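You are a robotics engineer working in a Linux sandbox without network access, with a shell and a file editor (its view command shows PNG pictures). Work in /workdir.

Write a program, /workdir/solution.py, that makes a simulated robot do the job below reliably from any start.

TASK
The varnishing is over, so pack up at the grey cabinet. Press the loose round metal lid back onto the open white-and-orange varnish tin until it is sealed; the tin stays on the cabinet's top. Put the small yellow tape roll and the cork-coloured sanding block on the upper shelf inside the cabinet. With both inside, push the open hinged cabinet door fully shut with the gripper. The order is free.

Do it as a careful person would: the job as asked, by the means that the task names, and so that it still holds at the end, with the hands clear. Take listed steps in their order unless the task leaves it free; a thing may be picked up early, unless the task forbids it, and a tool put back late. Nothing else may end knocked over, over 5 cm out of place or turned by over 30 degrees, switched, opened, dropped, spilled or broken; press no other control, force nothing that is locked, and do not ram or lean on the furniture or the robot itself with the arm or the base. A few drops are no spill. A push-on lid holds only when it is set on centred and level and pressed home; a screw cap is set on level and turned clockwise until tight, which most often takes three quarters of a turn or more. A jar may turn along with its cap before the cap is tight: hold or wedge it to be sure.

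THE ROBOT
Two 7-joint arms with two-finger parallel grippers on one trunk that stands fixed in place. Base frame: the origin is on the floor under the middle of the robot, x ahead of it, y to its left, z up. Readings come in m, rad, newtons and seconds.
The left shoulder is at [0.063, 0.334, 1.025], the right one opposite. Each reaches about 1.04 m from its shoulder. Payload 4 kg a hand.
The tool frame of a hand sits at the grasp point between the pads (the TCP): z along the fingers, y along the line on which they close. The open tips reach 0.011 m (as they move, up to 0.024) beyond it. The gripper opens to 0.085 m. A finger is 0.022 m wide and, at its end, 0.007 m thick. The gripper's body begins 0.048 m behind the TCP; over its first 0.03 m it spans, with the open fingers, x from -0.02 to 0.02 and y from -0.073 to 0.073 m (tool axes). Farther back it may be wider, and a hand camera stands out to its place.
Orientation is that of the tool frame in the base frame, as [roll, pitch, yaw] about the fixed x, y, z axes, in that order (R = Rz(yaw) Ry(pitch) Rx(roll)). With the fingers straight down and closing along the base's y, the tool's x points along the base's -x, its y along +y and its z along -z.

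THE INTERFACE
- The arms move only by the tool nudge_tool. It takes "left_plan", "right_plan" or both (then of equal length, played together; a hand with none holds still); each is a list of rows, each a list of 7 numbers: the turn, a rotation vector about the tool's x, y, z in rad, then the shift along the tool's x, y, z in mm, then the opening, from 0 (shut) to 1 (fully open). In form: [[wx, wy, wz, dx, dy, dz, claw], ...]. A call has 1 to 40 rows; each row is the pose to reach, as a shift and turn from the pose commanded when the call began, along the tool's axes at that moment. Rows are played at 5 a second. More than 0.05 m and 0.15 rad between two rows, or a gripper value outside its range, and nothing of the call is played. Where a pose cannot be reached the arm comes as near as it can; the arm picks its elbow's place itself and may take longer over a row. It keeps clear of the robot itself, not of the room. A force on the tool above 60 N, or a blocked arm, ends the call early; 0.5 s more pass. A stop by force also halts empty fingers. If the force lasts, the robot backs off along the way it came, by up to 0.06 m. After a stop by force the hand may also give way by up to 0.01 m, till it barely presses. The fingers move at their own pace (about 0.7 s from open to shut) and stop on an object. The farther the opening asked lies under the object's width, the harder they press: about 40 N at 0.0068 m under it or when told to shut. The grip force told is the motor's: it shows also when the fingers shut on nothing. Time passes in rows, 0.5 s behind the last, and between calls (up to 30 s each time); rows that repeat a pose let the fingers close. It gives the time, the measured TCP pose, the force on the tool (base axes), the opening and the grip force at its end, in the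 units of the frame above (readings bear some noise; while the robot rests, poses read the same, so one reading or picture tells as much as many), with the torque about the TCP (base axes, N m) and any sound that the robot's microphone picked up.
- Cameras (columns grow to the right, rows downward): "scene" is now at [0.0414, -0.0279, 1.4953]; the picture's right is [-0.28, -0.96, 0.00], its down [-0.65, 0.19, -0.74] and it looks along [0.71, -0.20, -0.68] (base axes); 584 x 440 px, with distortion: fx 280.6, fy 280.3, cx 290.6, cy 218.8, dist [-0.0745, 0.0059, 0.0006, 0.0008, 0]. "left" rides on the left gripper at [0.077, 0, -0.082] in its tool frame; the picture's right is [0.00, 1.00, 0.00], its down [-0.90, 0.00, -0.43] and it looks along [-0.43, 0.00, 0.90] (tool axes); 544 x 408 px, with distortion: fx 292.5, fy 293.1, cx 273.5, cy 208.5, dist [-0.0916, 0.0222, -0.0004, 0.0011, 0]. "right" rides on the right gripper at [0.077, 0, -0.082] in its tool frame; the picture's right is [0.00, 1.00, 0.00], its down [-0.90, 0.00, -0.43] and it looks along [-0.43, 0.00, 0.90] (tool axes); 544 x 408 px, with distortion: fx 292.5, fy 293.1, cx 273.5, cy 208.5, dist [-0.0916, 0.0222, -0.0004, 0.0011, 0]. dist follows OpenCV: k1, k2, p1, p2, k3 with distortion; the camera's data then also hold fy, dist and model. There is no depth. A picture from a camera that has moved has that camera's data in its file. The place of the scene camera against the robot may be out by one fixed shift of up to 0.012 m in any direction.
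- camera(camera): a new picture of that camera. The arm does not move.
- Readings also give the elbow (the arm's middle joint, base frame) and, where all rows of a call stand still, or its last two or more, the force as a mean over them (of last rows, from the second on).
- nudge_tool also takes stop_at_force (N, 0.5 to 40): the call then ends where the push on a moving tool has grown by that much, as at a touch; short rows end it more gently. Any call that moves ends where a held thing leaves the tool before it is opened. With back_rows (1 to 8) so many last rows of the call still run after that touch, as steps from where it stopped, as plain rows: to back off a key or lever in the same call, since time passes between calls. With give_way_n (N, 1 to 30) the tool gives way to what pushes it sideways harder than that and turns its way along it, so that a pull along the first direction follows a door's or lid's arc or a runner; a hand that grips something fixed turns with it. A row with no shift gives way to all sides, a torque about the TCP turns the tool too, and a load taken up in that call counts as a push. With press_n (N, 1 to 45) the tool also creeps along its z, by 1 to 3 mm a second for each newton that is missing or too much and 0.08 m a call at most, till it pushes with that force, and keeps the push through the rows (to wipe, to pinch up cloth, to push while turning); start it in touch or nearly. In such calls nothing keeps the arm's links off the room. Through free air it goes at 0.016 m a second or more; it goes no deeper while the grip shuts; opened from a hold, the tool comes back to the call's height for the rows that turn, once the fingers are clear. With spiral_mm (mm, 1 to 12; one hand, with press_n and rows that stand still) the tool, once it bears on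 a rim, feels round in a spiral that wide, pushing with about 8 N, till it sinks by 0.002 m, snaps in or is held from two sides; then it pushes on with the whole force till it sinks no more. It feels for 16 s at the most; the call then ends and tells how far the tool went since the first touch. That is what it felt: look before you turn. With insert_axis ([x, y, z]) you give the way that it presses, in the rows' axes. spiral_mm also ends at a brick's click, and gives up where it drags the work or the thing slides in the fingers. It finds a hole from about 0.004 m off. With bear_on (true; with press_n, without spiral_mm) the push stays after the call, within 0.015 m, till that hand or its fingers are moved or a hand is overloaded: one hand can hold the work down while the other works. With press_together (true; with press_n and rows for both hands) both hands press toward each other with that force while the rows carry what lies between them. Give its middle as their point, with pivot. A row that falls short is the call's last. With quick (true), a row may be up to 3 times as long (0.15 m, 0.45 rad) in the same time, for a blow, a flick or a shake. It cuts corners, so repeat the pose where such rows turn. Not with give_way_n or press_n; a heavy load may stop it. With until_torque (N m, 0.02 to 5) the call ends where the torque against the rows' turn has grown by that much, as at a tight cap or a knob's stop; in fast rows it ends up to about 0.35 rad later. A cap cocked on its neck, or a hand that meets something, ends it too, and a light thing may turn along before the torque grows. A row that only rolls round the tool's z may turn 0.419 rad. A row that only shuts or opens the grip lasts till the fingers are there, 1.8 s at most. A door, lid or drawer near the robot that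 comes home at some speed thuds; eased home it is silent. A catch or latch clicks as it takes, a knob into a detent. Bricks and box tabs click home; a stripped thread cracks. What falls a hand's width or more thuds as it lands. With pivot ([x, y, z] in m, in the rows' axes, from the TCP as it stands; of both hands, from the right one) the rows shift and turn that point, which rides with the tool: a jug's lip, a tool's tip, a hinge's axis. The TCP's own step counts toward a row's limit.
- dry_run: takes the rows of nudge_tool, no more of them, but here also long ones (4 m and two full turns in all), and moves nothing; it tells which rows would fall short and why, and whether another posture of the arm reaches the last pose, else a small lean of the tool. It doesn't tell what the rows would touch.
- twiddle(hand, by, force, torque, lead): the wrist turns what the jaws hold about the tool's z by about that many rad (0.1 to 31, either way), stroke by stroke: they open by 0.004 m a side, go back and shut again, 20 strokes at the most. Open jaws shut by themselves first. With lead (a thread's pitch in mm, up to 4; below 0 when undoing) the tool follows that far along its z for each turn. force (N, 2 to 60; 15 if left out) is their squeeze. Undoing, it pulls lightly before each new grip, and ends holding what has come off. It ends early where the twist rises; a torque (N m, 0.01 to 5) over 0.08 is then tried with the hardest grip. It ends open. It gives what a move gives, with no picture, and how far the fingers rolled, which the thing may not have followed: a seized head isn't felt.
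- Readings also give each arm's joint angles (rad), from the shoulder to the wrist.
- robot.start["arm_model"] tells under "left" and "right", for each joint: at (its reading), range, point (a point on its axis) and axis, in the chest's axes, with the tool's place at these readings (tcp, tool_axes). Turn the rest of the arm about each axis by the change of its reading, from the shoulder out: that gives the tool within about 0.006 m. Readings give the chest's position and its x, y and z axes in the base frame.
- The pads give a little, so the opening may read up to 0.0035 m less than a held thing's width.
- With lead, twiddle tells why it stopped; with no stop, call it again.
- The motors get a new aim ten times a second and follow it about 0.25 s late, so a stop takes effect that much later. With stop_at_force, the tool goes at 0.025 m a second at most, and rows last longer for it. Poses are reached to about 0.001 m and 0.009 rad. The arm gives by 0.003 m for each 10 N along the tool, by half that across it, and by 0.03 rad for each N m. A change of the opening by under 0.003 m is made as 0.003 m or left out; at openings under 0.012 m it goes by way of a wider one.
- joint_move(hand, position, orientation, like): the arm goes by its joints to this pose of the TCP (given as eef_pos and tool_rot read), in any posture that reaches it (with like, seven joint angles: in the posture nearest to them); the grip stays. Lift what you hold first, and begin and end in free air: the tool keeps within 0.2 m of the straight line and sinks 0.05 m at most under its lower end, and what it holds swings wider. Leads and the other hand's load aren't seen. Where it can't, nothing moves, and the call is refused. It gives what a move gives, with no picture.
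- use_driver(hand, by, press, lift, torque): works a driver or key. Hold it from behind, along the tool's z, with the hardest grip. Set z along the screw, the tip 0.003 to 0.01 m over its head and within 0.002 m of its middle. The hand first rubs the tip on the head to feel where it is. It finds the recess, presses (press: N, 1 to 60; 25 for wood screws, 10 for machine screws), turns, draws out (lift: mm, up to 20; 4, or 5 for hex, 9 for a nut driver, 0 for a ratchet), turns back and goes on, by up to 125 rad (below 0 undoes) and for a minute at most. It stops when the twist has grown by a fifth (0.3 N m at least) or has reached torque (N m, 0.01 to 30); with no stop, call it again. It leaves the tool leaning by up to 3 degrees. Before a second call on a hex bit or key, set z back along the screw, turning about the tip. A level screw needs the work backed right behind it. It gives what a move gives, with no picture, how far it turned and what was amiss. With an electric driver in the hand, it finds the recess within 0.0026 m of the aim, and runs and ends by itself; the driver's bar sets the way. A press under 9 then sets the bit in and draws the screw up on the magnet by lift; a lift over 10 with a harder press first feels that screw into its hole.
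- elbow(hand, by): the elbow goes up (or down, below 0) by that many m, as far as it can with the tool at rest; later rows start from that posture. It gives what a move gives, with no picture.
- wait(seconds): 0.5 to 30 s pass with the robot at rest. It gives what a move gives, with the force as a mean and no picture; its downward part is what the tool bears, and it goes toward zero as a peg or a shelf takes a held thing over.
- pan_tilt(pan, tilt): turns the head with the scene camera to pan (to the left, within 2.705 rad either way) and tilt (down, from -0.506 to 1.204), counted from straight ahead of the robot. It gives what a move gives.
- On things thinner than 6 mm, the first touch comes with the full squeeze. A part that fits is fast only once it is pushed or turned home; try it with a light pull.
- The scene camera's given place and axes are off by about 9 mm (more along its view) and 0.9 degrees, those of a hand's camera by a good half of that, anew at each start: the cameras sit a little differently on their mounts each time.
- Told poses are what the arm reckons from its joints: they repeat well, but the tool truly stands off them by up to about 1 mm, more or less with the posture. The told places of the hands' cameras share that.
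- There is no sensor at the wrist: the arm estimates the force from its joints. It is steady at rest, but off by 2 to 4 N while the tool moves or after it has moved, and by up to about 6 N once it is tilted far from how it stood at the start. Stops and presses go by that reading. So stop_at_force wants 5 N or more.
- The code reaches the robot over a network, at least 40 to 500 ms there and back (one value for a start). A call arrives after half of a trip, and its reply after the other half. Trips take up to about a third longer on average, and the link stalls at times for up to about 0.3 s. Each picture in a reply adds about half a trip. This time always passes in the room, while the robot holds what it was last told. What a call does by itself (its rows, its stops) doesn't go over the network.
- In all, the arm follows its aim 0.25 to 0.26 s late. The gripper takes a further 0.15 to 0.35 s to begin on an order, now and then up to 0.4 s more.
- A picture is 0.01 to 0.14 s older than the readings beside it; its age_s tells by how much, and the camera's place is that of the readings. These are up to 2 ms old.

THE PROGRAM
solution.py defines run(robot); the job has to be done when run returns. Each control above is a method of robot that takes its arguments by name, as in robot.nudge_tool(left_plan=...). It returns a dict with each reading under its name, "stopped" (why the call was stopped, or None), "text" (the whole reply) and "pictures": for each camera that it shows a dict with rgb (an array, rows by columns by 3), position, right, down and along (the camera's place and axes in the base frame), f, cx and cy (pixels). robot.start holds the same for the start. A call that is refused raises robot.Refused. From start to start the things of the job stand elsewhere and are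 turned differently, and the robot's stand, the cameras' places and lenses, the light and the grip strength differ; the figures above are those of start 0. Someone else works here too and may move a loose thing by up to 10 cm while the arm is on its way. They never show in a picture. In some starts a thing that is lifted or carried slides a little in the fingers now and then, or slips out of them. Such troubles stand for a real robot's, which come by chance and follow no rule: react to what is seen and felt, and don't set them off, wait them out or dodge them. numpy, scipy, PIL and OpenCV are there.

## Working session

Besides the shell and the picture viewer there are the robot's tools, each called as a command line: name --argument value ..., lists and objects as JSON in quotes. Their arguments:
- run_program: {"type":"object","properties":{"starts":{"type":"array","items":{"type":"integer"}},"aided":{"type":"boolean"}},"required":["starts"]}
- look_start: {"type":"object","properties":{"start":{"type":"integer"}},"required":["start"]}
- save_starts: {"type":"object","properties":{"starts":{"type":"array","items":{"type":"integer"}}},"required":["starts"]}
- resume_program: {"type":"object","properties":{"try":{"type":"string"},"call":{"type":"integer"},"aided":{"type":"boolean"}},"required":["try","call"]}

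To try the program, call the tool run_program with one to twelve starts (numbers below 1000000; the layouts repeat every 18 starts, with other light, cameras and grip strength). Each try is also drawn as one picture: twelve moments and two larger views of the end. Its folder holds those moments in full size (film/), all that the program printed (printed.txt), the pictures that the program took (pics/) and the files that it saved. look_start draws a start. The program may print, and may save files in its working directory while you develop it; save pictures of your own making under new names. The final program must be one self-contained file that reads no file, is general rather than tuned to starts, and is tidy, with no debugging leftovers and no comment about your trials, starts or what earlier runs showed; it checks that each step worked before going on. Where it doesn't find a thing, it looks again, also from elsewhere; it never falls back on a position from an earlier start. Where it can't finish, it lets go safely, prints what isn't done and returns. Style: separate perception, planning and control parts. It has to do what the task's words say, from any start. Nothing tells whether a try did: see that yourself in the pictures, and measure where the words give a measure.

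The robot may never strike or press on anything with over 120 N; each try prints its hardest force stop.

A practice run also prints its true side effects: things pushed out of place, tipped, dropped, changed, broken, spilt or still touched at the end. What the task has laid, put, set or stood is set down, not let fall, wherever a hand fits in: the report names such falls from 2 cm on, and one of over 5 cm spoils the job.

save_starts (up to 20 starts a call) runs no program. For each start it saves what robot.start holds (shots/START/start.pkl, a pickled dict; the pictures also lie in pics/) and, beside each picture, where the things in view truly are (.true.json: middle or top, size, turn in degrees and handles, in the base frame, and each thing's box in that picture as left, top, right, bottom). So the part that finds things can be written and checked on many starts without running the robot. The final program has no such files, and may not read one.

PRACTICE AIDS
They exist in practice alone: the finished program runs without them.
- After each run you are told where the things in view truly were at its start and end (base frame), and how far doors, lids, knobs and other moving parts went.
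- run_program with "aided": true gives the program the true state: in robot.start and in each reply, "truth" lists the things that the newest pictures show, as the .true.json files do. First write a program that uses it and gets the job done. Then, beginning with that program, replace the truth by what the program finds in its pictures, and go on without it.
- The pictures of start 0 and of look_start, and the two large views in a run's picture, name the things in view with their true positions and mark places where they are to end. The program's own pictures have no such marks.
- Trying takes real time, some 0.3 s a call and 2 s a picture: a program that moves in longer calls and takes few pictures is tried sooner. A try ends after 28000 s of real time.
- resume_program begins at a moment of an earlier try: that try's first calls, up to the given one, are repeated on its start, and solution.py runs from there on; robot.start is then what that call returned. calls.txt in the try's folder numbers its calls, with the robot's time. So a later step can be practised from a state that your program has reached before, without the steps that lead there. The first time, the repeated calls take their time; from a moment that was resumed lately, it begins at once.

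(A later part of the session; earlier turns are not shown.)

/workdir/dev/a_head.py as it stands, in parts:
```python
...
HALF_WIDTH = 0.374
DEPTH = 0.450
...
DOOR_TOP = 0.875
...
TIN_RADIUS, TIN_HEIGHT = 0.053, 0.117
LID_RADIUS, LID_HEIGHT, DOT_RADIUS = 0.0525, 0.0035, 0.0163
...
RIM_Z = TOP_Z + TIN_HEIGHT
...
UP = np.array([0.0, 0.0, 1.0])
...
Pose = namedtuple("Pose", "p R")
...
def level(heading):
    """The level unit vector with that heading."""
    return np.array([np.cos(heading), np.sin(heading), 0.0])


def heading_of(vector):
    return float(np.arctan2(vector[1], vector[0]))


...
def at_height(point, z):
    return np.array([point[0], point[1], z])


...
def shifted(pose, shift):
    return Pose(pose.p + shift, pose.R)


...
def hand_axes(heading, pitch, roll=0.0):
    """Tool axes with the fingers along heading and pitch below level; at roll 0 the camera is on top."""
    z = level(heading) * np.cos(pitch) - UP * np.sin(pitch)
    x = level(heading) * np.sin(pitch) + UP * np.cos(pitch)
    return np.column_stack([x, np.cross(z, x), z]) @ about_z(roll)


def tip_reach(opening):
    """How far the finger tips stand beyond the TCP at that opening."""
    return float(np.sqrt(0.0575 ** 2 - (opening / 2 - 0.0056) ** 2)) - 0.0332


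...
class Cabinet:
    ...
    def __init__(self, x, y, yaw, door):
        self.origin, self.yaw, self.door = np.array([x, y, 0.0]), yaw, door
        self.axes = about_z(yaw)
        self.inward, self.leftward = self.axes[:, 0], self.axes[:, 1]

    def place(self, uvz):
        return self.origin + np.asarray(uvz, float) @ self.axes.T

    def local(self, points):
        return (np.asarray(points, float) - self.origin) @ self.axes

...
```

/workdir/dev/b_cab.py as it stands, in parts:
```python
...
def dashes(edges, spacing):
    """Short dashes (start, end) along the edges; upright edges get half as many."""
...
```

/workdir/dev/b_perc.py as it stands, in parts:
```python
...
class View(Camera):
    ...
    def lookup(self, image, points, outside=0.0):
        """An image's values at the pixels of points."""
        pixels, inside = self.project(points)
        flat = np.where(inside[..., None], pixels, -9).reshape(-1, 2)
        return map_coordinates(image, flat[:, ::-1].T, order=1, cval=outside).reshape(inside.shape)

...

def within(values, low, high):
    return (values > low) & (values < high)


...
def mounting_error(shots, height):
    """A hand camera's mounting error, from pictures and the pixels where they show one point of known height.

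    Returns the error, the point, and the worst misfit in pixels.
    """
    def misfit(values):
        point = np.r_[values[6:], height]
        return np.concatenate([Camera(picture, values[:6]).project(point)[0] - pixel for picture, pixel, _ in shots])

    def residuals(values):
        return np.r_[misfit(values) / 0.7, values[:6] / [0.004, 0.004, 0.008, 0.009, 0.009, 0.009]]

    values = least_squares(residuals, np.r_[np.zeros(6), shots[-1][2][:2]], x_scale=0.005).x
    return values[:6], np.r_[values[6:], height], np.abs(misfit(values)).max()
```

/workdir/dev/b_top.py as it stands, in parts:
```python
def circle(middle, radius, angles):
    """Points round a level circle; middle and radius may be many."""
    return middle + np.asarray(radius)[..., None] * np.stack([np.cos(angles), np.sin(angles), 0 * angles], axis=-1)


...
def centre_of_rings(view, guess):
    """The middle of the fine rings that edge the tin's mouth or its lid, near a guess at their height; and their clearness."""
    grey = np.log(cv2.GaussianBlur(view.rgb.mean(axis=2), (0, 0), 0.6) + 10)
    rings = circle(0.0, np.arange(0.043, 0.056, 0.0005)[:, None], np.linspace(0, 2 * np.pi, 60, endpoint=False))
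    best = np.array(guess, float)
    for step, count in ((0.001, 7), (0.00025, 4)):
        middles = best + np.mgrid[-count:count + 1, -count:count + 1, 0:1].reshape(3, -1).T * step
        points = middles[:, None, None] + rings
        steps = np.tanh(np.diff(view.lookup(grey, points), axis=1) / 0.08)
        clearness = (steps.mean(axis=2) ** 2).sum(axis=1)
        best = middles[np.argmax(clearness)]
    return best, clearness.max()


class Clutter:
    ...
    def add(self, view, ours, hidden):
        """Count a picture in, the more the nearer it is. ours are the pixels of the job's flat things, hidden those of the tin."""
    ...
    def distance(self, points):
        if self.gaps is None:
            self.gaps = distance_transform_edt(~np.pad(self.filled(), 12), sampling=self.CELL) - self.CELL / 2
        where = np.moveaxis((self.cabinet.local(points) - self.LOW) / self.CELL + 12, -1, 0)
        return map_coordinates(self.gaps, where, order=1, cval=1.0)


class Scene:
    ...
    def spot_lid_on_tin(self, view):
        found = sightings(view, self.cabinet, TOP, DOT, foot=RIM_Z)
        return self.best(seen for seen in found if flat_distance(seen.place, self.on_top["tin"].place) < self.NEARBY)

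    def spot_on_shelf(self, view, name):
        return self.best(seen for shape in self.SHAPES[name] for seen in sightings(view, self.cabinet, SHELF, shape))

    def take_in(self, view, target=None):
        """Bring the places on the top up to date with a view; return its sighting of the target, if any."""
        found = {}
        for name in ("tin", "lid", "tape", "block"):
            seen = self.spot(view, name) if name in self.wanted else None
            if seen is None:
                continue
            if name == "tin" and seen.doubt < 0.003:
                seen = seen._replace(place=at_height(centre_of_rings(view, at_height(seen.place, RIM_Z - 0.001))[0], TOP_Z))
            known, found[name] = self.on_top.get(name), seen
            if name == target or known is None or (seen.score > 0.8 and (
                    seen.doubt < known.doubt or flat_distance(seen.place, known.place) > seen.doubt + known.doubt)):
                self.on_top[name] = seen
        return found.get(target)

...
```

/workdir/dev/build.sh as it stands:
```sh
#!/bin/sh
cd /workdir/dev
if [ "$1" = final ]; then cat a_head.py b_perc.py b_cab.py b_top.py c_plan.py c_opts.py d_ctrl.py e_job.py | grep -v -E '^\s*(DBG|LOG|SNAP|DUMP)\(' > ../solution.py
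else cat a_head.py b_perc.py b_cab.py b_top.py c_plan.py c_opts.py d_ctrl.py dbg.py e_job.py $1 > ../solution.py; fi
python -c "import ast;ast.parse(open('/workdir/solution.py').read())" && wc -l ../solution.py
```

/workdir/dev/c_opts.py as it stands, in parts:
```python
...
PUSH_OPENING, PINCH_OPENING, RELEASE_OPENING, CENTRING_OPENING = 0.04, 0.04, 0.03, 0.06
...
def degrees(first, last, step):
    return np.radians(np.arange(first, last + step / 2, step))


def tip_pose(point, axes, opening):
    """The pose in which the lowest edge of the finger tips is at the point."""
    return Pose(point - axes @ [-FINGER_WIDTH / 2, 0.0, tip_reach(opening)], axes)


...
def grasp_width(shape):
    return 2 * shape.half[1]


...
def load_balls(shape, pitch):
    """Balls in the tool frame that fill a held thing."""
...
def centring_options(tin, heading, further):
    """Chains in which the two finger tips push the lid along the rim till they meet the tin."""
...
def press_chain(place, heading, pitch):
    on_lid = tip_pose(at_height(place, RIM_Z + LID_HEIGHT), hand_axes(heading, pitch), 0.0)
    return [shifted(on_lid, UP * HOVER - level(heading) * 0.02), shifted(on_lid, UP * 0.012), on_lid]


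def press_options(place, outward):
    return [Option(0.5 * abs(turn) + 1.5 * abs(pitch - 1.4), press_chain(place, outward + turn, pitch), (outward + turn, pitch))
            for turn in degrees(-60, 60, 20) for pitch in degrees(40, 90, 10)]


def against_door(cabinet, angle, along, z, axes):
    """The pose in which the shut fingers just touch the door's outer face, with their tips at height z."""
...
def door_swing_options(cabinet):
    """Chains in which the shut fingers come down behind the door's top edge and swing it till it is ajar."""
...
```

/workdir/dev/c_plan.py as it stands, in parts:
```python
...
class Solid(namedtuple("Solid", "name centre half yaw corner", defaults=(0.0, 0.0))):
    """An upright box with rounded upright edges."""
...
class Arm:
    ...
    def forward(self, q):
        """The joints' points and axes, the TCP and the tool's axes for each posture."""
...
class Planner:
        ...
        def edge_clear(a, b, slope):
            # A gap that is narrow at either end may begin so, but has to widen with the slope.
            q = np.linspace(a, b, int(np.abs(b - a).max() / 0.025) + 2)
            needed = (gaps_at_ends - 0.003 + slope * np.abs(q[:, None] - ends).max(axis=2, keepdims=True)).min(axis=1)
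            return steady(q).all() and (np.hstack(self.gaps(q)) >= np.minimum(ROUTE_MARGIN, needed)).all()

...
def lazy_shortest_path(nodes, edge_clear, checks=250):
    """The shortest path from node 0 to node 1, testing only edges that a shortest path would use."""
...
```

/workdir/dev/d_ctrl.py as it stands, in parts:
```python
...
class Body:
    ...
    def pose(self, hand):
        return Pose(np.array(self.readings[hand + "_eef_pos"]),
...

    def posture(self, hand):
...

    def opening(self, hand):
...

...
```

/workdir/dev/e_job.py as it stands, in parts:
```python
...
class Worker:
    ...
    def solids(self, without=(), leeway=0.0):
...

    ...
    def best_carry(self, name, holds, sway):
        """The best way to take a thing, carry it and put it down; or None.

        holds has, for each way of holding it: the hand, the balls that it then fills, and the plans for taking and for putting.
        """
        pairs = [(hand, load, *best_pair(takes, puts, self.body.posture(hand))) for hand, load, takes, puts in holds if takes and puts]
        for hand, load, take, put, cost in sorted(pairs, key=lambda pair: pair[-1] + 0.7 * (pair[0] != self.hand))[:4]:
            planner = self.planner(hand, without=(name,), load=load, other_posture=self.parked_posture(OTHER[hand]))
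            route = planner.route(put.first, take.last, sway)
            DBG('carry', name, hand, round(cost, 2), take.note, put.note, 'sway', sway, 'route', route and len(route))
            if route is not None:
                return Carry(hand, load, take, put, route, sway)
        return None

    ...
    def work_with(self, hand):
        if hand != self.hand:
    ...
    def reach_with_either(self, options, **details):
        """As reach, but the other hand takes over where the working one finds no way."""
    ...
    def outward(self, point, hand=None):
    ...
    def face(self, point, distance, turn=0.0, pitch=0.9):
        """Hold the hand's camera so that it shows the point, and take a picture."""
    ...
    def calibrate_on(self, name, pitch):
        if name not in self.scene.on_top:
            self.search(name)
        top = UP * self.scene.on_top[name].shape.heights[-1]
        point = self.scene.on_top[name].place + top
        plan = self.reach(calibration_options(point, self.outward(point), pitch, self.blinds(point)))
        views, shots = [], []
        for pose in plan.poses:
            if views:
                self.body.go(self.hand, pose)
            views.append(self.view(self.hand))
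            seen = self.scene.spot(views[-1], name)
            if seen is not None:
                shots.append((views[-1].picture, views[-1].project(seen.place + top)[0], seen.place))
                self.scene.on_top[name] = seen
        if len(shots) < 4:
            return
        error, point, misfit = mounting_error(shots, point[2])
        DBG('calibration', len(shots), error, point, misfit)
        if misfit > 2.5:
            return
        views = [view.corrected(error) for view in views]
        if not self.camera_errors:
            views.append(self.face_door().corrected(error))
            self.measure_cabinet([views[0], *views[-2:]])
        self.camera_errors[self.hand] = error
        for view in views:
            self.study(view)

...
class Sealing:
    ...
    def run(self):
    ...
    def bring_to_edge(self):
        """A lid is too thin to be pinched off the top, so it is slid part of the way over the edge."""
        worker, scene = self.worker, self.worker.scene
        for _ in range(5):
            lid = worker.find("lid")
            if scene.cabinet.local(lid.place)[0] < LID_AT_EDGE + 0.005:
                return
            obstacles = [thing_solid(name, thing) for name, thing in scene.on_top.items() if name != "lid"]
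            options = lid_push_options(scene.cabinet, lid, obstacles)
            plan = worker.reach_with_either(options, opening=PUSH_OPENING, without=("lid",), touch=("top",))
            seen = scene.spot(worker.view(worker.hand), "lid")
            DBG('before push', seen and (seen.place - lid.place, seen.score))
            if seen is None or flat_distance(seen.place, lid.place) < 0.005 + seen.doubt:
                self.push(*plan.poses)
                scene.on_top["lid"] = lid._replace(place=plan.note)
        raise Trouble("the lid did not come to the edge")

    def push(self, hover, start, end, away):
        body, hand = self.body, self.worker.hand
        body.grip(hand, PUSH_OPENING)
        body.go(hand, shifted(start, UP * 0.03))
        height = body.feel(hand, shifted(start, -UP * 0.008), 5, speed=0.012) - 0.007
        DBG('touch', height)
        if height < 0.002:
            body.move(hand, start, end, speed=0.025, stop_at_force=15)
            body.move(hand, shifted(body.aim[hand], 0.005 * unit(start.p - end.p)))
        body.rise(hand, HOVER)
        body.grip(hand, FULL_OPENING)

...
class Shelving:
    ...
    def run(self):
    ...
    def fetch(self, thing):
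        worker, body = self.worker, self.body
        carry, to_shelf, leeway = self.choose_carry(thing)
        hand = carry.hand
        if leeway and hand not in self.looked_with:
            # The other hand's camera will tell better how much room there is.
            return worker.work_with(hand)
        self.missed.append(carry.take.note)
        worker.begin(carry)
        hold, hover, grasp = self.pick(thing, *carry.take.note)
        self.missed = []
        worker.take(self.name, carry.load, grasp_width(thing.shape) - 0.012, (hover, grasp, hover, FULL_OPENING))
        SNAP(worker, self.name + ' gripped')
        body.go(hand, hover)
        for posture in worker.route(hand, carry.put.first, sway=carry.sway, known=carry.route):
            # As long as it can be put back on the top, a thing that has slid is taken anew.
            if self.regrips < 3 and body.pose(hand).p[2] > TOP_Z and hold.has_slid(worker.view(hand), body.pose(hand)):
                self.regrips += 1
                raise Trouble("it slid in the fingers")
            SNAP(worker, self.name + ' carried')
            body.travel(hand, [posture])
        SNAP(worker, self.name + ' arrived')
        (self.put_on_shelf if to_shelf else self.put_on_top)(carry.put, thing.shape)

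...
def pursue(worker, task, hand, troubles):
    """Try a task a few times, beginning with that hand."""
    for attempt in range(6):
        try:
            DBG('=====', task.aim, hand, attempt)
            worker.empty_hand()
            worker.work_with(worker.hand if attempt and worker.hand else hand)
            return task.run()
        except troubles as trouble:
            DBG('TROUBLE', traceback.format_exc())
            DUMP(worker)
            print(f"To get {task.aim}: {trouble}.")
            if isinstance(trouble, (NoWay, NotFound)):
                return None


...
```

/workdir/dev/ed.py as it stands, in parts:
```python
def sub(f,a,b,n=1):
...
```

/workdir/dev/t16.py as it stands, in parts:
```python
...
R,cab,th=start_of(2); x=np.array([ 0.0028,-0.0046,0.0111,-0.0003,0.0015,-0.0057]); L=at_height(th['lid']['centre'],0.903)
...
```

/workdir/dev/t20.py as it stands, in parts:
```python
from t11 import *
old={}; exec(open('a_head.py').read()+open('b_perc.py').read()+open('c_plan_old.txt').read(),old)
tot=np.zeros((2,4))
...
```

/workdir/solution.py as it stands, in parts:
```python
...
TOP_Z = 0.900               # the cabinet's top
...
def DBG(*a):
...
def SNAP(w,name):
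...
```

```bash
cd /workdir/dev; cat c_opts.py
```

```text
HAND_CAMERA = np.array([0.077, 0.0, -0.082])    # in the tool frame
HOVER = 0.065               # how high over a grasp the hand stops for a last look

LID_AT_EDGE = 0.027         # how far behind the front edge the lid's middle is brought, so that it overhangs
PINCH_DEPTH = 0.016         # how far the fingers reach over the lid
LID_SET_SHORT = 0.021       # how far short of the tin's middle the lid is set on, so that the lower finger passes the rim
PUSH_OPENING, PINCH_OPENING, RELEASE_OPENING, CENTRING_OPENING = 0.04, 0.04, 0.03, 0.06
LID_LOAD = [(x, 0.0, tip_reach(0) - PINCH_DEPTH + LID_RADIUS + z, 0.004) for x, z, _ in circle(0.0, 0.049, np.arange(12) * np.pi / 6)]
GRASP_PITCHES = np.radians([30, 40, 50, 60, 75, 90])
SHELF_PITCHES = GRASP_PITCHES[:4]
DOOR_AJAR = np.radians(35)  # how far the door is swung from above, before it is pushed home from the front


def degrees(first, last, step):
    return np.radians(np.arange(first, last + step / 2, step))


def tip_pose(point, axes, opening):
    """The pose in which the lowest edge of the finger tips is at the point."""
    return Pose(point - axes @ [-FINGER_WIDTH / 2, 0.0, tip_reach(opening)], axes)


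def pointing(point, heading, pitch, distance, roll=0.0):
    axes = hand_axes(heading, pitch, roll)
    return Pose(point - axes[:, 2] * distance, axes)


def in_sight(pose, point, solids):
    """Does the hand's camera, in that pose, have a clear line to the point?"""
    camera = pose.p + pose.R @ HAND_CAMERA
    line = np.linspace(camera, point + 0.05 * unit(camera - point), 20)
    return all(solid.distance(line).min() > 0.02 for solid in solids)


def parking_options(hand):
    side = 1 if hand == "left" else -1
    return [Option(8 * abs(x - 0.12) + 8 * abs(y - 0.52) + 5 * abs(z - 1.22), [Pose(np.array([x, side * y, z]), hand_axes(heading, np.pi / 2))])
            for x in (0.12, 0.22, 0.32) for y in (0.32, 0.42, 0.52) for z in (1.12, 1.22) for heading in degrees(-180, 120, 60)]


def look_options(point, distance, heading, pitch, blinds):
    """Poses that show the point; the nearer to that distance, heading and pitch the better."""
    options = [Option(2 * abs(turn) + 3 * abs(tilt - pitch) + 12 * more, [pointing(point, heading + turn, tilt, distance + more)])
               for turn in degrees(-75, 75, 15) for tilt in degrees(15, 85, 10) for more in (0.0, 0.07, 0.15)]
    return [option for option in options if in_sight(option.poses[0], point, blinds)]


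def calibration_options(point, heading, pitch, blinds):
    """Chains of poses that show the point from near and far, at both sides of the picture, and with the hand rolled."""
    def chain(heading, pitch, near, roll):
        aside = 0.65 * near * level(heading + np.pi / 2)
        return [pointing(point, heading, pitch, near + 0.12),
                pointing(point + aside, heading, pitch, near), pointing(point - aside, heading, pitch, near),
                pointing(point, heading, pitch, near, roll), pointing(point, heading, pitch, near + 0.12, roll)]

    options = [Option(2 * abs(turn) + 4 * abs(tilt - pitch) + 20 * (near - 0.13), chain(heading + turn, tilt, near, roll))
               for turn in degrees(-45, 45, 15) for tilt in degrees(35, 65, 10) for near in (0.13, 0.19) for roll in (-1.5, 1.5)]
    return [option for option in options if all(in_sight(pose, point, blinds) for pose in option.poses)]


def grasp_width(shape):
    return 2 * shape.half[1]


def grasp_pose(place, shape, heading, pitch):
    """The pose that holds a thing across its width, as it lies at that place with its length along the heading."""
    axes, height = hand_axes(heading, pitch), shape.heights[-1]
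    past_middle = min(0.4 * height, 0.014) * np.cos(pitch) - FINGER_WIDTH / 2 * np.sin(pitch)
    return tip_pose(place + level(heading) * past_middle + UP * max(0.003, height - 0.048 * np.sin(pitch)), axes, grasp_width(shape))


def load_balls(shape, pitch):
    """Balls in the tool frame that fill a held thing."""
    radius, pose = min(0.015, shape.heights[-1] / 2), grasp_pose(np.zeros(3), shape, 0.0, pitch)
    if shape.corner == shape.half[0]:
        middles = circle(0.0, shape.corner - radius, degrees(0, 315, 45))
    else:
        middles = np.mgrid[-1:1:5j, -1:1:3j, 0:1].reshape(3, -1).T * np.r_[shape.half - radius + 0.003, 0]
    return np.column_stack([(middles + UP * radius - pose.p) @ pose.R, np.full(len(middles), radius)])


def grasp_headings(thing):
    round_thing = thing.shape.corner == thing.shape.half[0]
    return degrees(-180, 170, 10) if round_thing else thing.yaw + np.array([0.0, np.pi])


def grasp_chain(thing, heading, pitch):
    grasp = grasp_pose(thing.place, thing.shape, heading, pitch)
    return [shifted(grasp, UP * HOVER), grasp, shifted(grasp, UP * HOVER)]


def grasp_options(thing, pitch, outward, missed):
    """Grasps from above the thing; missed holds the headings and pitches of those that have failed."""
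    return [Option(0.5 * abs(wrap(heading - outward)) + abs(pitch - 0.9)
                   + sum(2 * np.exp(-(wrap(heading - h) ** 2 + (pitch - p) ** 2) / 0.1) for h, p in missed),
                   grasp_chain(thing, heading, pitch), (heading, pitch))
            for heading in grasp_headings(thing)]


def shelf_options(cabinet, shape, pitch):
    """Chains that bring a held thing in over the shelf and down onto it. The sides are filled first."""
    options = []
    for u in (0.115, 0.15, 0.21):
        for v in (-0.075, -0.10, -0.14, -0.18, -0.22, -0.26):
            for turn in degrees(-45, 45, 15):
                place = cabinet.place([u, v, SHELF_Z])
                down = grasp_pose(place, shape, cabinet.yaw + turn, pitch)
                over = shifted(down, UP * 0.045)
                outside = shifted(over, UP * 0.02 - level(cabinet.yaw + turn) * (u + 0.08) / np.cos(turn))
                options.append(Option(0.5 * abs(turn) + 4 * abs(u - 0.14) - 6 * abs(v + 0.17), [outside, over, down],
                                      (place, cabinet.yaw + turn)))
    return options


def staging_options(cabinet, shape, pitch, toward):
    """Chains that set a held thing down on the front of the top, pointing away from a shoulder at toward."""
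    options = []
    for u in (0.085, 0.125, 0.165):
        for v in np.arange(-0.28, 0.29, 0.04):
            place = cabinet.place([u, v, TOP_Z])
            for turn in degrees(-180, 165, 15):
                askew = abs((turn + np.pi / 2) % np.pi - np.pi / 2)
                down = grasp_pose(place, shape, heading_of(place - toward) + turn, pitch)
                options.append(Option(3 * askew + 8 * abs(flat_distance(place, toward) - 0.6) + 3 * u,
                                      [shifted(down, UP * HOVER), down], (place, heading_of(place - toward) + turn)))
    return [option for option in options if option.cost < 5]


def lid_push_options(cabinet, lid, obstacles):
    """Chains in which the two finger tips come down behind the lid and draw it to the front edge."""
    behind, options = np.sqrt(LID_RADIUS ** 2 - (PUSH_OPENING / 2) ** 2), []
    for turn in degrees(-60, 60, 15):
        heading = cabinet.yaw + turn
        goal = lid.place - level(heading) * (cabinet.local(lid.place)[0] - LID_AT_EDGE) / np.cos(turn)
        swept = np.linspace(lid.place, goal, 12)[1:] + UP * 0.002
        if abs(cabinet.local(goal)[1]) > HALF_WIDTH - 0.08 or any(s.distance(swept).min() < LID_RADIUS - 0.003 for s in obstacles):
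            continue
        for pitch in degrees(40, 90, 10):
            start, end = (tip_pose(point + UP * 0.001, hand_axes(heading, pitch), PUSH_OPENING)
                          for point in (lid.place + level(heading) * (behind + 0.008), goal + level(heading) * behind))
            options.append(Option(2 * abs(turn) + 3 * abs(pitch - 1.22), [shifted(start, UP * HOVER), start, end, shifted(end, UP * HOVER)], goal))
    return options


def pinch_pose(middle, heading, roll):
    """The pose in which the level hand pinches the near edge of a lid whose underside has that middle."""
    point = middle + UP * 0.0025 - level(heading) * (LID_RADIUS - PINCH_DEPTH + tip_reach(0))
    return Pose(point, hand_axes(heading, 0.0, roll))


def set_on_chain(tin, heading, roll):
    """High over the tin, just over it, down, and away."""
    down = pinch_pose(at_height(tin.place, RIM_Z + 0.0005) - level(heading) * LID_SET_SHORT, heading, roll)
    return [shifted(down, UP * 0.09 - level(heading) * 0.01), shifted(down, UP * 0.025), down, shifted(down, -level(heading) * 0.045)]


def set_on_options(cabinet, tin, roll):
    return [Option(0.3 * abs(turn), set_on_chain(tin, cabinet.yaw + turn, roll), cabinet.yaw + turn) for turn in degrees(-90, 75, 15)]


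def pinch_chain(lid, heading, roll):
    """Down in front of the lid, in over its edge, and up."""
    pinch = pinch_pose(lid.place, heading, roll)
    before = shifted(pinch, -level(heading) * 0.04)
    return [shifted(before, UP * 0.11), before, pinch, shifted(pinch, UP * 0.03), shifted(pinch, UP * 0.15)]


def pinch_options(cabinet, lid, roll):
    """Pinches that are turned no more than leaves the lower finger clear of the top's edge."""
    return [Option(1.5 * abs(turn), pinch_chain(lid, cabinet.yaw + turn, roll), roll) for turn in degrees(-30, 30, 10)
            if (LID_RADIUS - PINCH_DEPTH) * np.cos(turn) - FINGER_WIDTH / 2 * abs(np.sin(turn)) > cabinet.local(lid.place)[0]]


def centring_options(tin, heading, further):
    """Chains in which the two finger tips push the lid along the rim till they meet the tin."""
    contact, options = np.sqrt(TIN_RADIUS ** 2 - (CENTRING_OPENING / 2) ** 2) - 0.002 - further, []
    for turn in degrees(-30, 30, 7.5):
        axes = hand_axes(heading + turn, np.radians(15))
        end = Pose(at_height(tin.place, RIM_Z + 0.002) - level(heading + turn) * contact - axes[:, 2] * tip_reach(CENTRING_OPENING), axes)
        start = shifted(end, -level(heading + turn) * 0.06)
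        options.append(Option(4 * abs(turn), [shifted(start, UP * 0.04), start, end]))
    return options


def press_chain(place, heading, pitch):
    on_lid = tip_pose(at_height(place, RIM_Z + LID_HEIGHT), hand_axes(heading, pitch), 0.0)
    return [shifted(on_lid, UP * HOVER - level(heading) * 0.02), shifted(on_lid, UP * 0.012), on_lid]


def press_options(place, outward):
    return [Option(0.5 * abs(turn) + 1.5 * abs(pitch - 1.4), press_chain(place, outward + turn, pitch), (outward + turn, pitch))
            for turn in degrees(-60, 60, 20) for pitch in degrees(40, 90, 10)]


def against_door(cabinet, angle, along, z, axes):
    """The pose in which the shut fingers just touch the door's outer face, with their tips at height z."""
    pose, out = tip_pose(cabinet.on_door(along, 0.0, z, angle), axes, 0.0), -level(cabinet.yaw + angle)
    corners = np.array([[x, y, tip_reach(0) - back] for x in (-FINGER_WIDTH / 2, FINGER_WIDTH / 2)
                        for y in (-FINGER_THICKNESS, FINGER_THICKNESS) for back in np.arange(0.0, 0.04, 0.005)]) @ axes.T + pose.p
    depth = (cabinet.on_door(along, 0.0, z, angle) - corners[corners[:, 2] < DOOR_TOP + 0.002]) @ out
    return shifted(pose, out * depth.max())


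def door_swing_options(cabinet):
    """Chains in which the shut fingers come down behind the door's top edge and swing it till it is ajar."""
    angles, options = np.linspace(cabinet.door + 0.08, DOOR_AJAR, 9), []
    for along in (0.19, 0.24, 0.29):
        for turn in degrees(-90, 60, 15):
            for pitch in degrees(55, 85, 10):
                for share in (0.0, 0.5):
                    arc = [against_door(cabinet, angle, along, DOOR_TOP - 0.024, hand_axes(cabinet.yaw + turn + share * (angle - angles[0]), pitch))
                           for angle in angles]
                    options.append(Option(5 * (0.29 - along) + 0.5 * share + abs(pitch - 1.3),
                                          [shifted(arc[0], UP * 0.07), *arc, shifted(arc[-1], UP * 0.07)]))
    return options


def door_home_options(cabinet):
    """Chains in which the shut finger tips push the door's face from ajar to shut."""
    angles = np.linspace(cabinet.door + 0.2, 0.0, 6)
    return [Option(8 * (0.30 - along) + abs(turn) + abs(pitch - 0.35) + 3 * (0.82 - z),
                   [against_door(cabinet, angle, along, z, hand_axes(cabinet.yaw + turn, pitch)) for angle in angles])
            for along in (0.30, 0.26) for z in (0.82, 0.74) for turn in degrees(-45, 45, 15) for pitch in degrees(5, 50, 15)]
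```

```bash
cd /workdir/dev; cp e_job.py e_job_022.py; cat ed.py; python - <<'EOF'
import re
from ed import sub
s=open('e_job.py').read()
s=''.join(l for l in s.splitlines(True) if not re.match(r'\s*SNAP\(',l))
open('e_job.py','w').write(s)
sub('b_top.py','near a guess at their height; and their clearness."""','near a guess at their height."""')
sub('b_top.py',"that edge the tin's mouth or its lid, near","that edge the tin's mouth, near")
sub('b_top.py','''        clearness = (steps.mean(axis=2) ** 2).sum(axis=1)
        best = middles[np.argmax(clearness)]
    return best, clearness.max()''','''        best = middles[np.argmax((steps.mean(axis=2) ** 2).sum(axis=1))]
    return best''')
sub('b_top.py','RIM_Z - 0.001))[0], TOP_Z))','RIM_Z - 0.001)), TOP_Z))')
sub('b_perc.py','Returns the error, the point, and the worst misfit in pixels.','Returns the error and the worst misfit in pixels.')
sub('b_perc.py','return values[:6], np.r_[values[6:], height], np.abs','return values[:6], np.abs')
sub('e_job.py','error, point, misfit = mounting_error','error, misfit = mounting_error')
sub('e_job.py',"len(shots), error, point, misfit)","len(shots), error, misfit)")
sub('e_job.py','for hand, load, take, put, cost in sorted','for hand, load, take, put, _ in sorted')
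sub('e_job.py',"DBG('carry', name, hand, round(cost, 2), ","DBG('carry', name, hand, ")
sub('e_job.py','''            return worker.work_with(hand)
''','''            worker.work_with(hand)
            return
''')
sub('e_job.py','''            worker.work_with(worker.hand if attempt and worker.hand else hand)
            return task.run()
''','''            if attempt == 0 or worker.hand is None:
                worker.work_with(hand)
            task.run()
            return
''')
sub('e_job.py','''            if isinstance(trouble, (NoWay, NotFound)):
                return None
''','''            if isinstance(trouble, (NoWay, NotFound)):
                return
''')
EOF
./build.sh final
cat > unused.py <<'EOF'
import ast,collections
src=open('/workdir/solution.py').read(); t=ast.parse(src)
loads=collections.Counter(n.id for n in ast.walk(t) if isinstance(n,ast.Name) and isinstance(n.ctx,ast.Load))
attrs=collections.Counter(n.attr for n in ast.walk(t) if isinstance(n,ast.Attribute) and isinstance(n.ctx,ast.Load))
import builtins
defined=set(dir(builtins))
for n in ast.walk(t):
    if isinstance(n,(ast.FunctionDef,ast.ClassDef)):
        defined.add(n.name)
        if not loads[n.name] and not attrs[n.name] and not n.name.startswith('__'): print('unused def',n.name)
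    if isinstance(n,(ast.Import,ast.ImportFrom)):
        for a in n.names:
            defined.add(a.asname or a.name)
            if not loads[a.asname or a.name]: print('unused import',a.name)
    if isinstance(n,ast.Attribute) and isinstance(n.ctx,ast.Store) and not attrs[n.attr]: print('unused attr',n.attr)
    if isinstance(n,ast.Name) and isinstance(n.ctx,ast.Store): defined.add(n.id)
    if isinstance(n,ast.arg): defined.add(n.arg)
    if isinstance(n,ast.ExceptHandler) and n.name: defined.add(n.name)
print('undefined',[k for k in loads if k not in defined])
for n in t.body:
    if isinstance(n,ast.Assign):
        for x in ast.walk(n):
            if isinstance(x,ast.Name) and isinstance(x.ctx,ast.Store) and not loads[x.id] and x.id!='_': print('unused const',x.id)
for f in ast.walk(t):
    if isinstance(f,ast.FunctionDef):
        L={n.id for n in ast.walk(f) if isinstance(n,ast.Name) and isinstance(n.ctx,ast.Load)}
        S={n.id for n in ast.walk(f) if isinstance(n,ast.Name) and isinstance(n.ctx,ast.Store)}|{a.arg for a in f.args.args}
        u=S-L-{'_','self'}
        if u: print('unused local',f.name,u)
print('longest',sorted(len(l) for l in src.splitlines())[-12:], sum(len(l)>140 for l in src.splitlines()), sum(len(l)>130 for l in src.splitlines()))
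EOF
python unused.py
python - <<'EOF'
import numpy as np, scipy
from scipy.spatial.transform import Rotation
print(scipy.__version__, np.__version__)
try: print(Rotation.from_rotvec(np.zeros((0,3))).as_matrix().shape)
except Exception as e: print('ERR',e)
EOF
```

```text
def sub(f,a,b,n=1):
    s=open(f).read(); assert s.count(a)>=1,(f,a); assert n==0 or s.count(a)==n,(f,a,s.count(a)); open(f,'w').write(s.replace(a,b))
def cut(f,a,b,new):
    s=open(f).read(); i=s.index(a); j=len(s) if b is None else s.index(b,i); open(f,'w').write(s[:i]+new+s[j:])
1987 ../solution.py
unused attr leftward
undefined []
unused local push {'hover', 'away'}
longest [135, 136, 137, 138, 140, 141, 142, 142, 144, 146, 147, 148] 7 27
1.16.1 2.3.5
(0, 3, 3)
```

```bash
cd /workdir/dev; python - <<'EOF'
from ed import sub
sub('a_head.py',"        self.inward, self.leftward = self.axes[:, 0], self.axes[:, 1]\n","        self.inward = self.axes[:, 0]\n")
sub('e_job.py',"def push(self, hover, start, end, away):","def push(self, start, end):")
sub('e_job.py',"self.push(*plan.poses)","self.push(*plan.poses[1:3])")
EOF
grep -n leftward *.py | grep -v -E '^(t[0-9]|e[0-9]|e_job_0)' ; for f in a_head.py b_perc.py b_cab.py b_top.py c_plan.py c_opts.py d_ctrl.py e_job.py; do awk -v f=$f 'length>130 && !/DBG\(/ {print f":"FNR": "$0}' $f; done
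```

```text
b_perc.py:192:             if within(u, *(surface.u_range + np.array([-0.03, 0.03]))) and within(v, *(surface.v_range + np.array([-0.03, 0.03]))):
b_perc.py:216:         likeness = [np.corrcoef(self.look, view.lookup(warmth, pose.p + (self.face - self.up * depth) @ pose.R.T))[0, 1] for depth in depths]
b_top.py:15:     sides = dashes([(point, point + UP * TIN_HEIGHT) for point in circle(place, TIN_RADIUS, facing + np.array([-half, half]))], 0.006)
b_top.py:42:         self.cells = cabinet.place(np.moveaxis(np.mgrid[tuple(slice(a, b, self.CELL) for a, b in zip(self.LOW, self.HIGH))], 0, -1))
b_top.py:47:         """Count a picture in, the more the nearer it is. ours are the pixels of the job's flat things, hidden those of the tin."""
c_plan.py:242:             order = lazy_shortest_path(np.hstack([nodes, 3 * self.arm.forward(nodes)[2]]), lambda a, b: edge_clear(nodes[a], nodes[b], slope))
c_plan.py:266:             tool = Rotation.from_rotvec(np.outer(np.arctan2(turn[:, 1, 0] - turn[:, 0, 1], turn[:, 0, 0] + turn[:, 1, 1]), UP)).as_matrix() @ axes
c_opts.py:10: LID_LOAD = [(x, 0.0, tip_reach(0) - PINCH_DEPTH + LID_RADIUS + z, 0.004) for x, z, _ in circle(0.0, 0.049, np.arange(12) * np.pi / 6)]
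c_opts.py:39:     return [Option(8 * abs(x - 0.12) + 8 * abs(y - 0.52) + 5 * abs(z - 1.22), [Pose(np.array([x, side * y, z]), hand_axes(heading, np.pi / 2))])
c_opts.py:71:     return tip_pose(place + level(heading) * past_middle + UP * max(0.003, height - 0.048 * np.sin(pitch)), axes, grasp_width(shape))
c_opts.py:138:         if abs(cabinet.local(goal)[1]) > HALF_WIDTH - 0.08 or any(s.distance(swept).min() < LID_RADIUS - 0.003 for s in obstacles):
c_opts.py:143:             options.append(Option(2 * abs(turn) + 3 * abs(pitch - 1.22), [shifted(start, UP * HOVER), start, end, shifted(end, UP * HOVER)], goal))
c_opts.py:156:     return [shifted(down, UP * 0.09 - level(heading) * 0.01), shifted(down, UP * 0.025), down, shifted(down, -level(heading) * 0.045)]
c_opts.py:160:     return [Option(0.3 * abs(turn), set_on_chain(tin, cabinet.yaw + turn, roll), cabinet.yaw + turn) for turn in degrees(-90, 75, 15)]
c_opts.py:181:         end = Pose(at_height(tin.place, RIM_Z + 0.002) - level(heading + turn) * contact - axes[:, 2] * tip_reach(CENTRING_OPENING), axes)
c_opts.py:213:                     arc = [against_door(cabinet, angle, along, DOOR_TOP - 0.024, hand_axes(cabinet.yaw + turn + share * (angle - angles[0]), pitch))
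d_ctrl.py:52:         if hand in self.least_opening and (self.opening(hand) < self.least_opening[hand] or "left the tool" in str(reply["stopped"])):
e_job.py:30:             solids.append(Solid("tin", cabinet.place([DEPTH / 2, 0, TOP_Z]), np.array([DEPTH / 2, HALF_WIDTH, TIN_HEIGHT]), cabinet.yaw))
e_job.py:84:         pairs = [(hand, load, *best_pair(takes, puts, self.body.posture(hand))) for hand, load, takes, puts in holds if takes and puts]
e_job.py:150:             view = self.face(thing.place + UP * thing.shape.heights[-1], 0.14 + 0.04 * attempt, turn + more, pitch - 0.1 * attempt)
e_job.py:382:             seen = scene.spot_lid_on_tin(worker.face(at_height(scene.on_top["tin"].place, RIM_Z), 0.11 + 0.05 * attempt, turn, 0.8))
e_job.py:402:             heading = heading_of(offset) if np.linalg.norm(offset) > 0.008 else self.came_along + 0.5 * np.sin(1.6 * self.centrings)
e_job.py:413:         _, start, end = self.worker.reach_with_either(centring_options(tin, heading, further), opening=CENTRING_OPENING, touch=("tin",)).poses
e_job.py:423:         _, over, on_lid = self.worker.reach_with_either(press_options(place, self.worker.outward(place)), opening=0.0, touch=("tin",)).poses
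e_job.py:504:             return worker.prospects(hand, options, opening=FULL_OPENING, without=(self.name,), touch=("shelf" if to_shelf else "top",),
e_job.py:564:                 seen = scene.spot_on_shelf(worker.view(worker.hand) if turn is None else worker.face(place, 0.25, turn, 0.6), self.name)
e_job.py:602:         hover, start, *arc, _ = worker.reach_with_either(door_swing_options(cabinet), opening=0.0, more=swept, touch=("door",)).poses
```

```bash
cd /workdir/dev; python - <<'EOF'
from ed import sub
sub('b_perc.py','''            if within(u, *(surface.u_range + np.array([-0.03, 0.03]))) and within(v, *(surface.v_range + np.array([-0.03, 0.03]))):
''','''            if within(u, *surface.u_range, slack=0.03) and within(v, *surface.v_range, slack=0.03):
''')
sub('b_perc.py','''def within(values, low, high):
    return (values > low) & (values < high)''','''def within(values, low, high, slack=0.0):
    return (values > low - slack) & (values < high + slack)''')
sub('b_perc.py','''        likeness = [np.corrcoef(self.look, view.lookup(warmth, pose.p + (self.face - self.up * depth) @ pose.R.T))[0, 1] for depth in depths]
''','''        looks = [view.lookup(warmth, pose.p + (self.face - self.up * depth) @ pose.R.T) for depth in depths]
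        likeness = [np.corrcoef(self.look, look)[0, 1] for look in looks]
''')
sub('b_top.py','''    sides = dashes([(point, point + UP * TIN_HEIGHT) for point in circle(place, TIN_RADIUS, facing + np.array([-half, half]))], 0.006)
''','''    flanks = circle(place, TIN_RADIUS, facing + np.array([-half, half]))
    sides = dashes([(point, point + UP * TIN_HEIGHT) for point in flanks], 0.006)
''')
sub('b_top.py','''        self.cells = cabinet.place(np.moveaxis(np.mgrid[tuple(slice(a, b, self.CELL) for a, b in zip(self.LOW, self.HIGH))], 0, -1))
''','''        grid = np.mgrid[tuple(slice(low, high, self.CELL) for low, high in zip(self.LOW, self.HIGH))]
        self.cells = cabinet.place(np.moveaxis(grid, 0, -1))
''')
sub('b_top.py','''        """Count a picture in, the more the nearer it is. ours are the pixels of the job's flat things, hidden those of the tin."""
''','''        """Count a picture in, the more the nearer it is.

        ours are the pixels of the job's flat things, hidden those of the tin.
        """
''')
sub('c_plan.py','''            order = lazy_shortest_path(np.hstack([nodes, 3 * self.arm.forward(nodes)[2]]), lambda a, b: edge_clear(nodes[a], nodes[b], slope))
''','''            order = lazy_shortest_path(np.hstack([nodes, 3 * self.arm.forward(nodes)[2]]),
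                                       lambda a, b: edge_clear(nodes[a], nodes[b], slope))
''')
sub('c_plan.py','''            tool = Rotation.from_rotvec(np.outer(np.arctan2(turn[:, 1, 0] - turn[:, 0, 1], turn[:, 0, 0] + turn[:, 1, 1]), UP)).as_matrix() @ axes
''','''            yaw = np.arctan2(turn[:, 1, 0] - turn[:, 0, 1], turn[:, 0, 0] + turn[:, 1, 1])
            tool = Rotation.from_rotvec(np.outer(yaw, UP)).as_matrix() @ axes
''')
sub('c_opts.py',''', 0.004) for x, z, _ in circle(0.0, 0.049,''',''', 0.004)
            for x, z, _ in circle(0.0, 0.049,''')
sub('c_opts.py','''abs(z - 1.22), [Pose(''','''abs(z - 1.22),
                   [Pose(''')
sub('c_opts.py','''    return tip_pose(place + level(heading) * past_middle + UP * max(0.003, height - 0.048 * np.sin(pitch)), axes, grasp_width(shape))
''','''    tips = place + level(heading) * past_middle + UP * max(0.003, height - 0.048 * np.sin(pitch))
    return tip_pose(tips, axes, grasp_width(shape))
''')
sub('c_opts.py','''        if abs(cabinet.local(goal)[1]) > HALF_WIDTH - 0.08 or any(s.distance(swept).min() < LID_RADIUS - 0.003 for s in obstacles):
''','''        blocked = any(solid.distance(swept).min() < LID_RADIUS - 0.003 for solid in obstacles)
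        if blocked or abs(cabinet.local(goal)[1]) > HALF_WIDTH - 0.08:
''')
sub('c_opts.py','''abs(pitch - 1.22), [shifted(start''','''abs(pitch - 1.22),
                                  [shifted(start''')
sub('c_opts.py','''shifted(down, UP * 0.025), down, shifted(down''','''shifted(down, UP * 0.025), down,
            shifted(down''')
sub('c_opts.py','''cabinet.yaw + turn) for turn in degrees(-90, 75, 15)]''','''cabinet.yaw + turn)
            for turn in degrees(-90, 75, 15)]''')
sub('c_opts.py','''        end = Pose(at_height(tin.place, RIM_Z + 0.002) - level(heading + turn) * contact - axes[:, 2] * tip_reach(CENTRING_OPENING), axes)
''','''        tips = at_height(tin.place, RIM_Z + 0.002) - level(heading + turn) * contact
        end = Pose(tips - axes[:, 2] * tip_reach(CENTRING_OPENING), axes)
''')
sub('c_opts.py','''                    arc = [against_door(cabinet, angle, along, DOOR_TOP - 0.024, hand_axes(cabinet.yaw + turn + share * (angle - angles[0]), pitch))
                           for angle in angles]
''','''                    headings = cabinet.yaw + turn + share * (angles - angles[0])
                    arc = [against_door(cabinet, angle, along, DOOR_TOP - 0.024, hand_axes(heading, pitch))
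                           for angle, heading in zip(angles, headings)]
''')
sub('d_ctrl.py','''        if hand in self.least_opening and (self.opening(hand) < self.least_opening[hand] or "left the tool" in str(reply["stopped"])):
''','''        left_it = "left the tool" in str(reply["stopped"])
        if hand in self.least_opening and (left_it or self.opening(hand) < self.least_opening[hand]):
''')
sub('e_job.py','''            solids.append(Solid("tin", cabinet.place([DEPTH / 2, 0, TOP_Z]), np.array([DEPTH / 2, HALF_WIDTH, TIN_HEIGHT]), cabinet.yaw))
''','''            anywhere = np.array([DEPTH / 2, HALF_WIDTH, TIN_HEIGHT])
            solids.append(Solid("tin", cabinet.place([DEPTH / 2, 0, TOP_Z]), anywhere, cabinet.yaw))
''')
sub('e_job.py','''self.body.posture(hand))) for hand, load, takes, puts in holds if''','''self.body.posture(hand)))
                 for hand, load, takes, puts in holds if''')
sub('e_job.py','''            view = self.face(thing.place + UP * thing.shape.heights[-1], 0.14''','''            top = thing.place + UP * thing.shape.heights[-1]
            view = self.face(top, 0.14''')
sub('e_job.py','''            seen = scene.spot_lid_on_tin(worker.face(at_height(scene.on_top["tin"].place, RIM_Z), 0.11 + 0.05 * attempt, turn, 0.8))
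''','''            rim = at_height(scene.on_top["tin"].place, RIM_Z)
            seen = scene.spot_lid_on_tin(worker.face(rim, 0.11 + 0.05 * attempt, turn, 0.8))
''')
sub('e_job.py','''            heading = heading_of(offset) if np.linalg.norm(offset) > 0.008 else self.came_along + 0.5 * np.sin(1.6 * self.centrings)
''','''            if np.linalg.norm(offset) > 0.008:
                heading = heading_of(offset)
            else:
                heading = self.came_along + 0.5 * np.sin(1.6 * self.centrings)
''')
sub('e_job.py','''        _, start, end = self.worker.reach_with_either(centring_options(tin, heading, further), opening=CENTRING_OPENING, touch=("tin",)).poses
''','''        options = centring_options(tin, heading, further)
        _, start, end = self.worker.reach_with_either(options, opening=CENTRING_OPENING, touch=("tin",)).poses
''')
sub('e_job.py','''        _, over, on_lid = self.worker.reach_with_either(press_options(place, self.worker.outward(place)), opening=0.0, touch=("tin",)).poses
''','''        options = press_options(place, self.worker.outward(place))
        _, over, on_lid = self.worker.reach_with_either(options, opening=0.0, touch=("tin",)).poses
''')
sub('e_job.py','''without=(self.name,), touch=("shelf" if to_shelf else "top",),
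                                    load=load_balls(shape, pitch))''','''without=(self.name,),
                                    touch=("shelf" if to_shelf else "top",), load=load_balls(shape, pitch))''')
sub('e_job.py','''                seen = scene.spot_on_shelf(worker.view(worker.hand) if turn is None else worker.face(place, 0.25, turn, 0.6), self.name)
''','''                view = worker.view(worker.hand) if turn is None else worker.face(place, 0.25, turn, 0.6)
                seen = scene.spot_on_shelf(view, self.name)
''')
sub('e_job.py','''        hover, start, *arc, _ = worker.reach_with_either(door_swing_options(cabinet), opening=0.0, more=swept, touch=("door",)).poses
''','''        options = door_swing_options(cabinet)
        hover, start, *arc, _ = worker.reach_with_either(options, opening=0.0, more=swept, touch=("door",)).poses
''')
sub('c_opts.py',"press_chain(place, outward + turn, pitch), (outward + turn, pitch))","press_chain(place, outward + turn, pitch))")
EOF
./build.sh final; python unused.py; ./build.sh
```

```text
2016 ../solution.py
undefined []
longest [126, 126, 126, 128, 128, 128, 129, 129, 130, 130, 130, 130] 0 0
2076 ../solution.py
```

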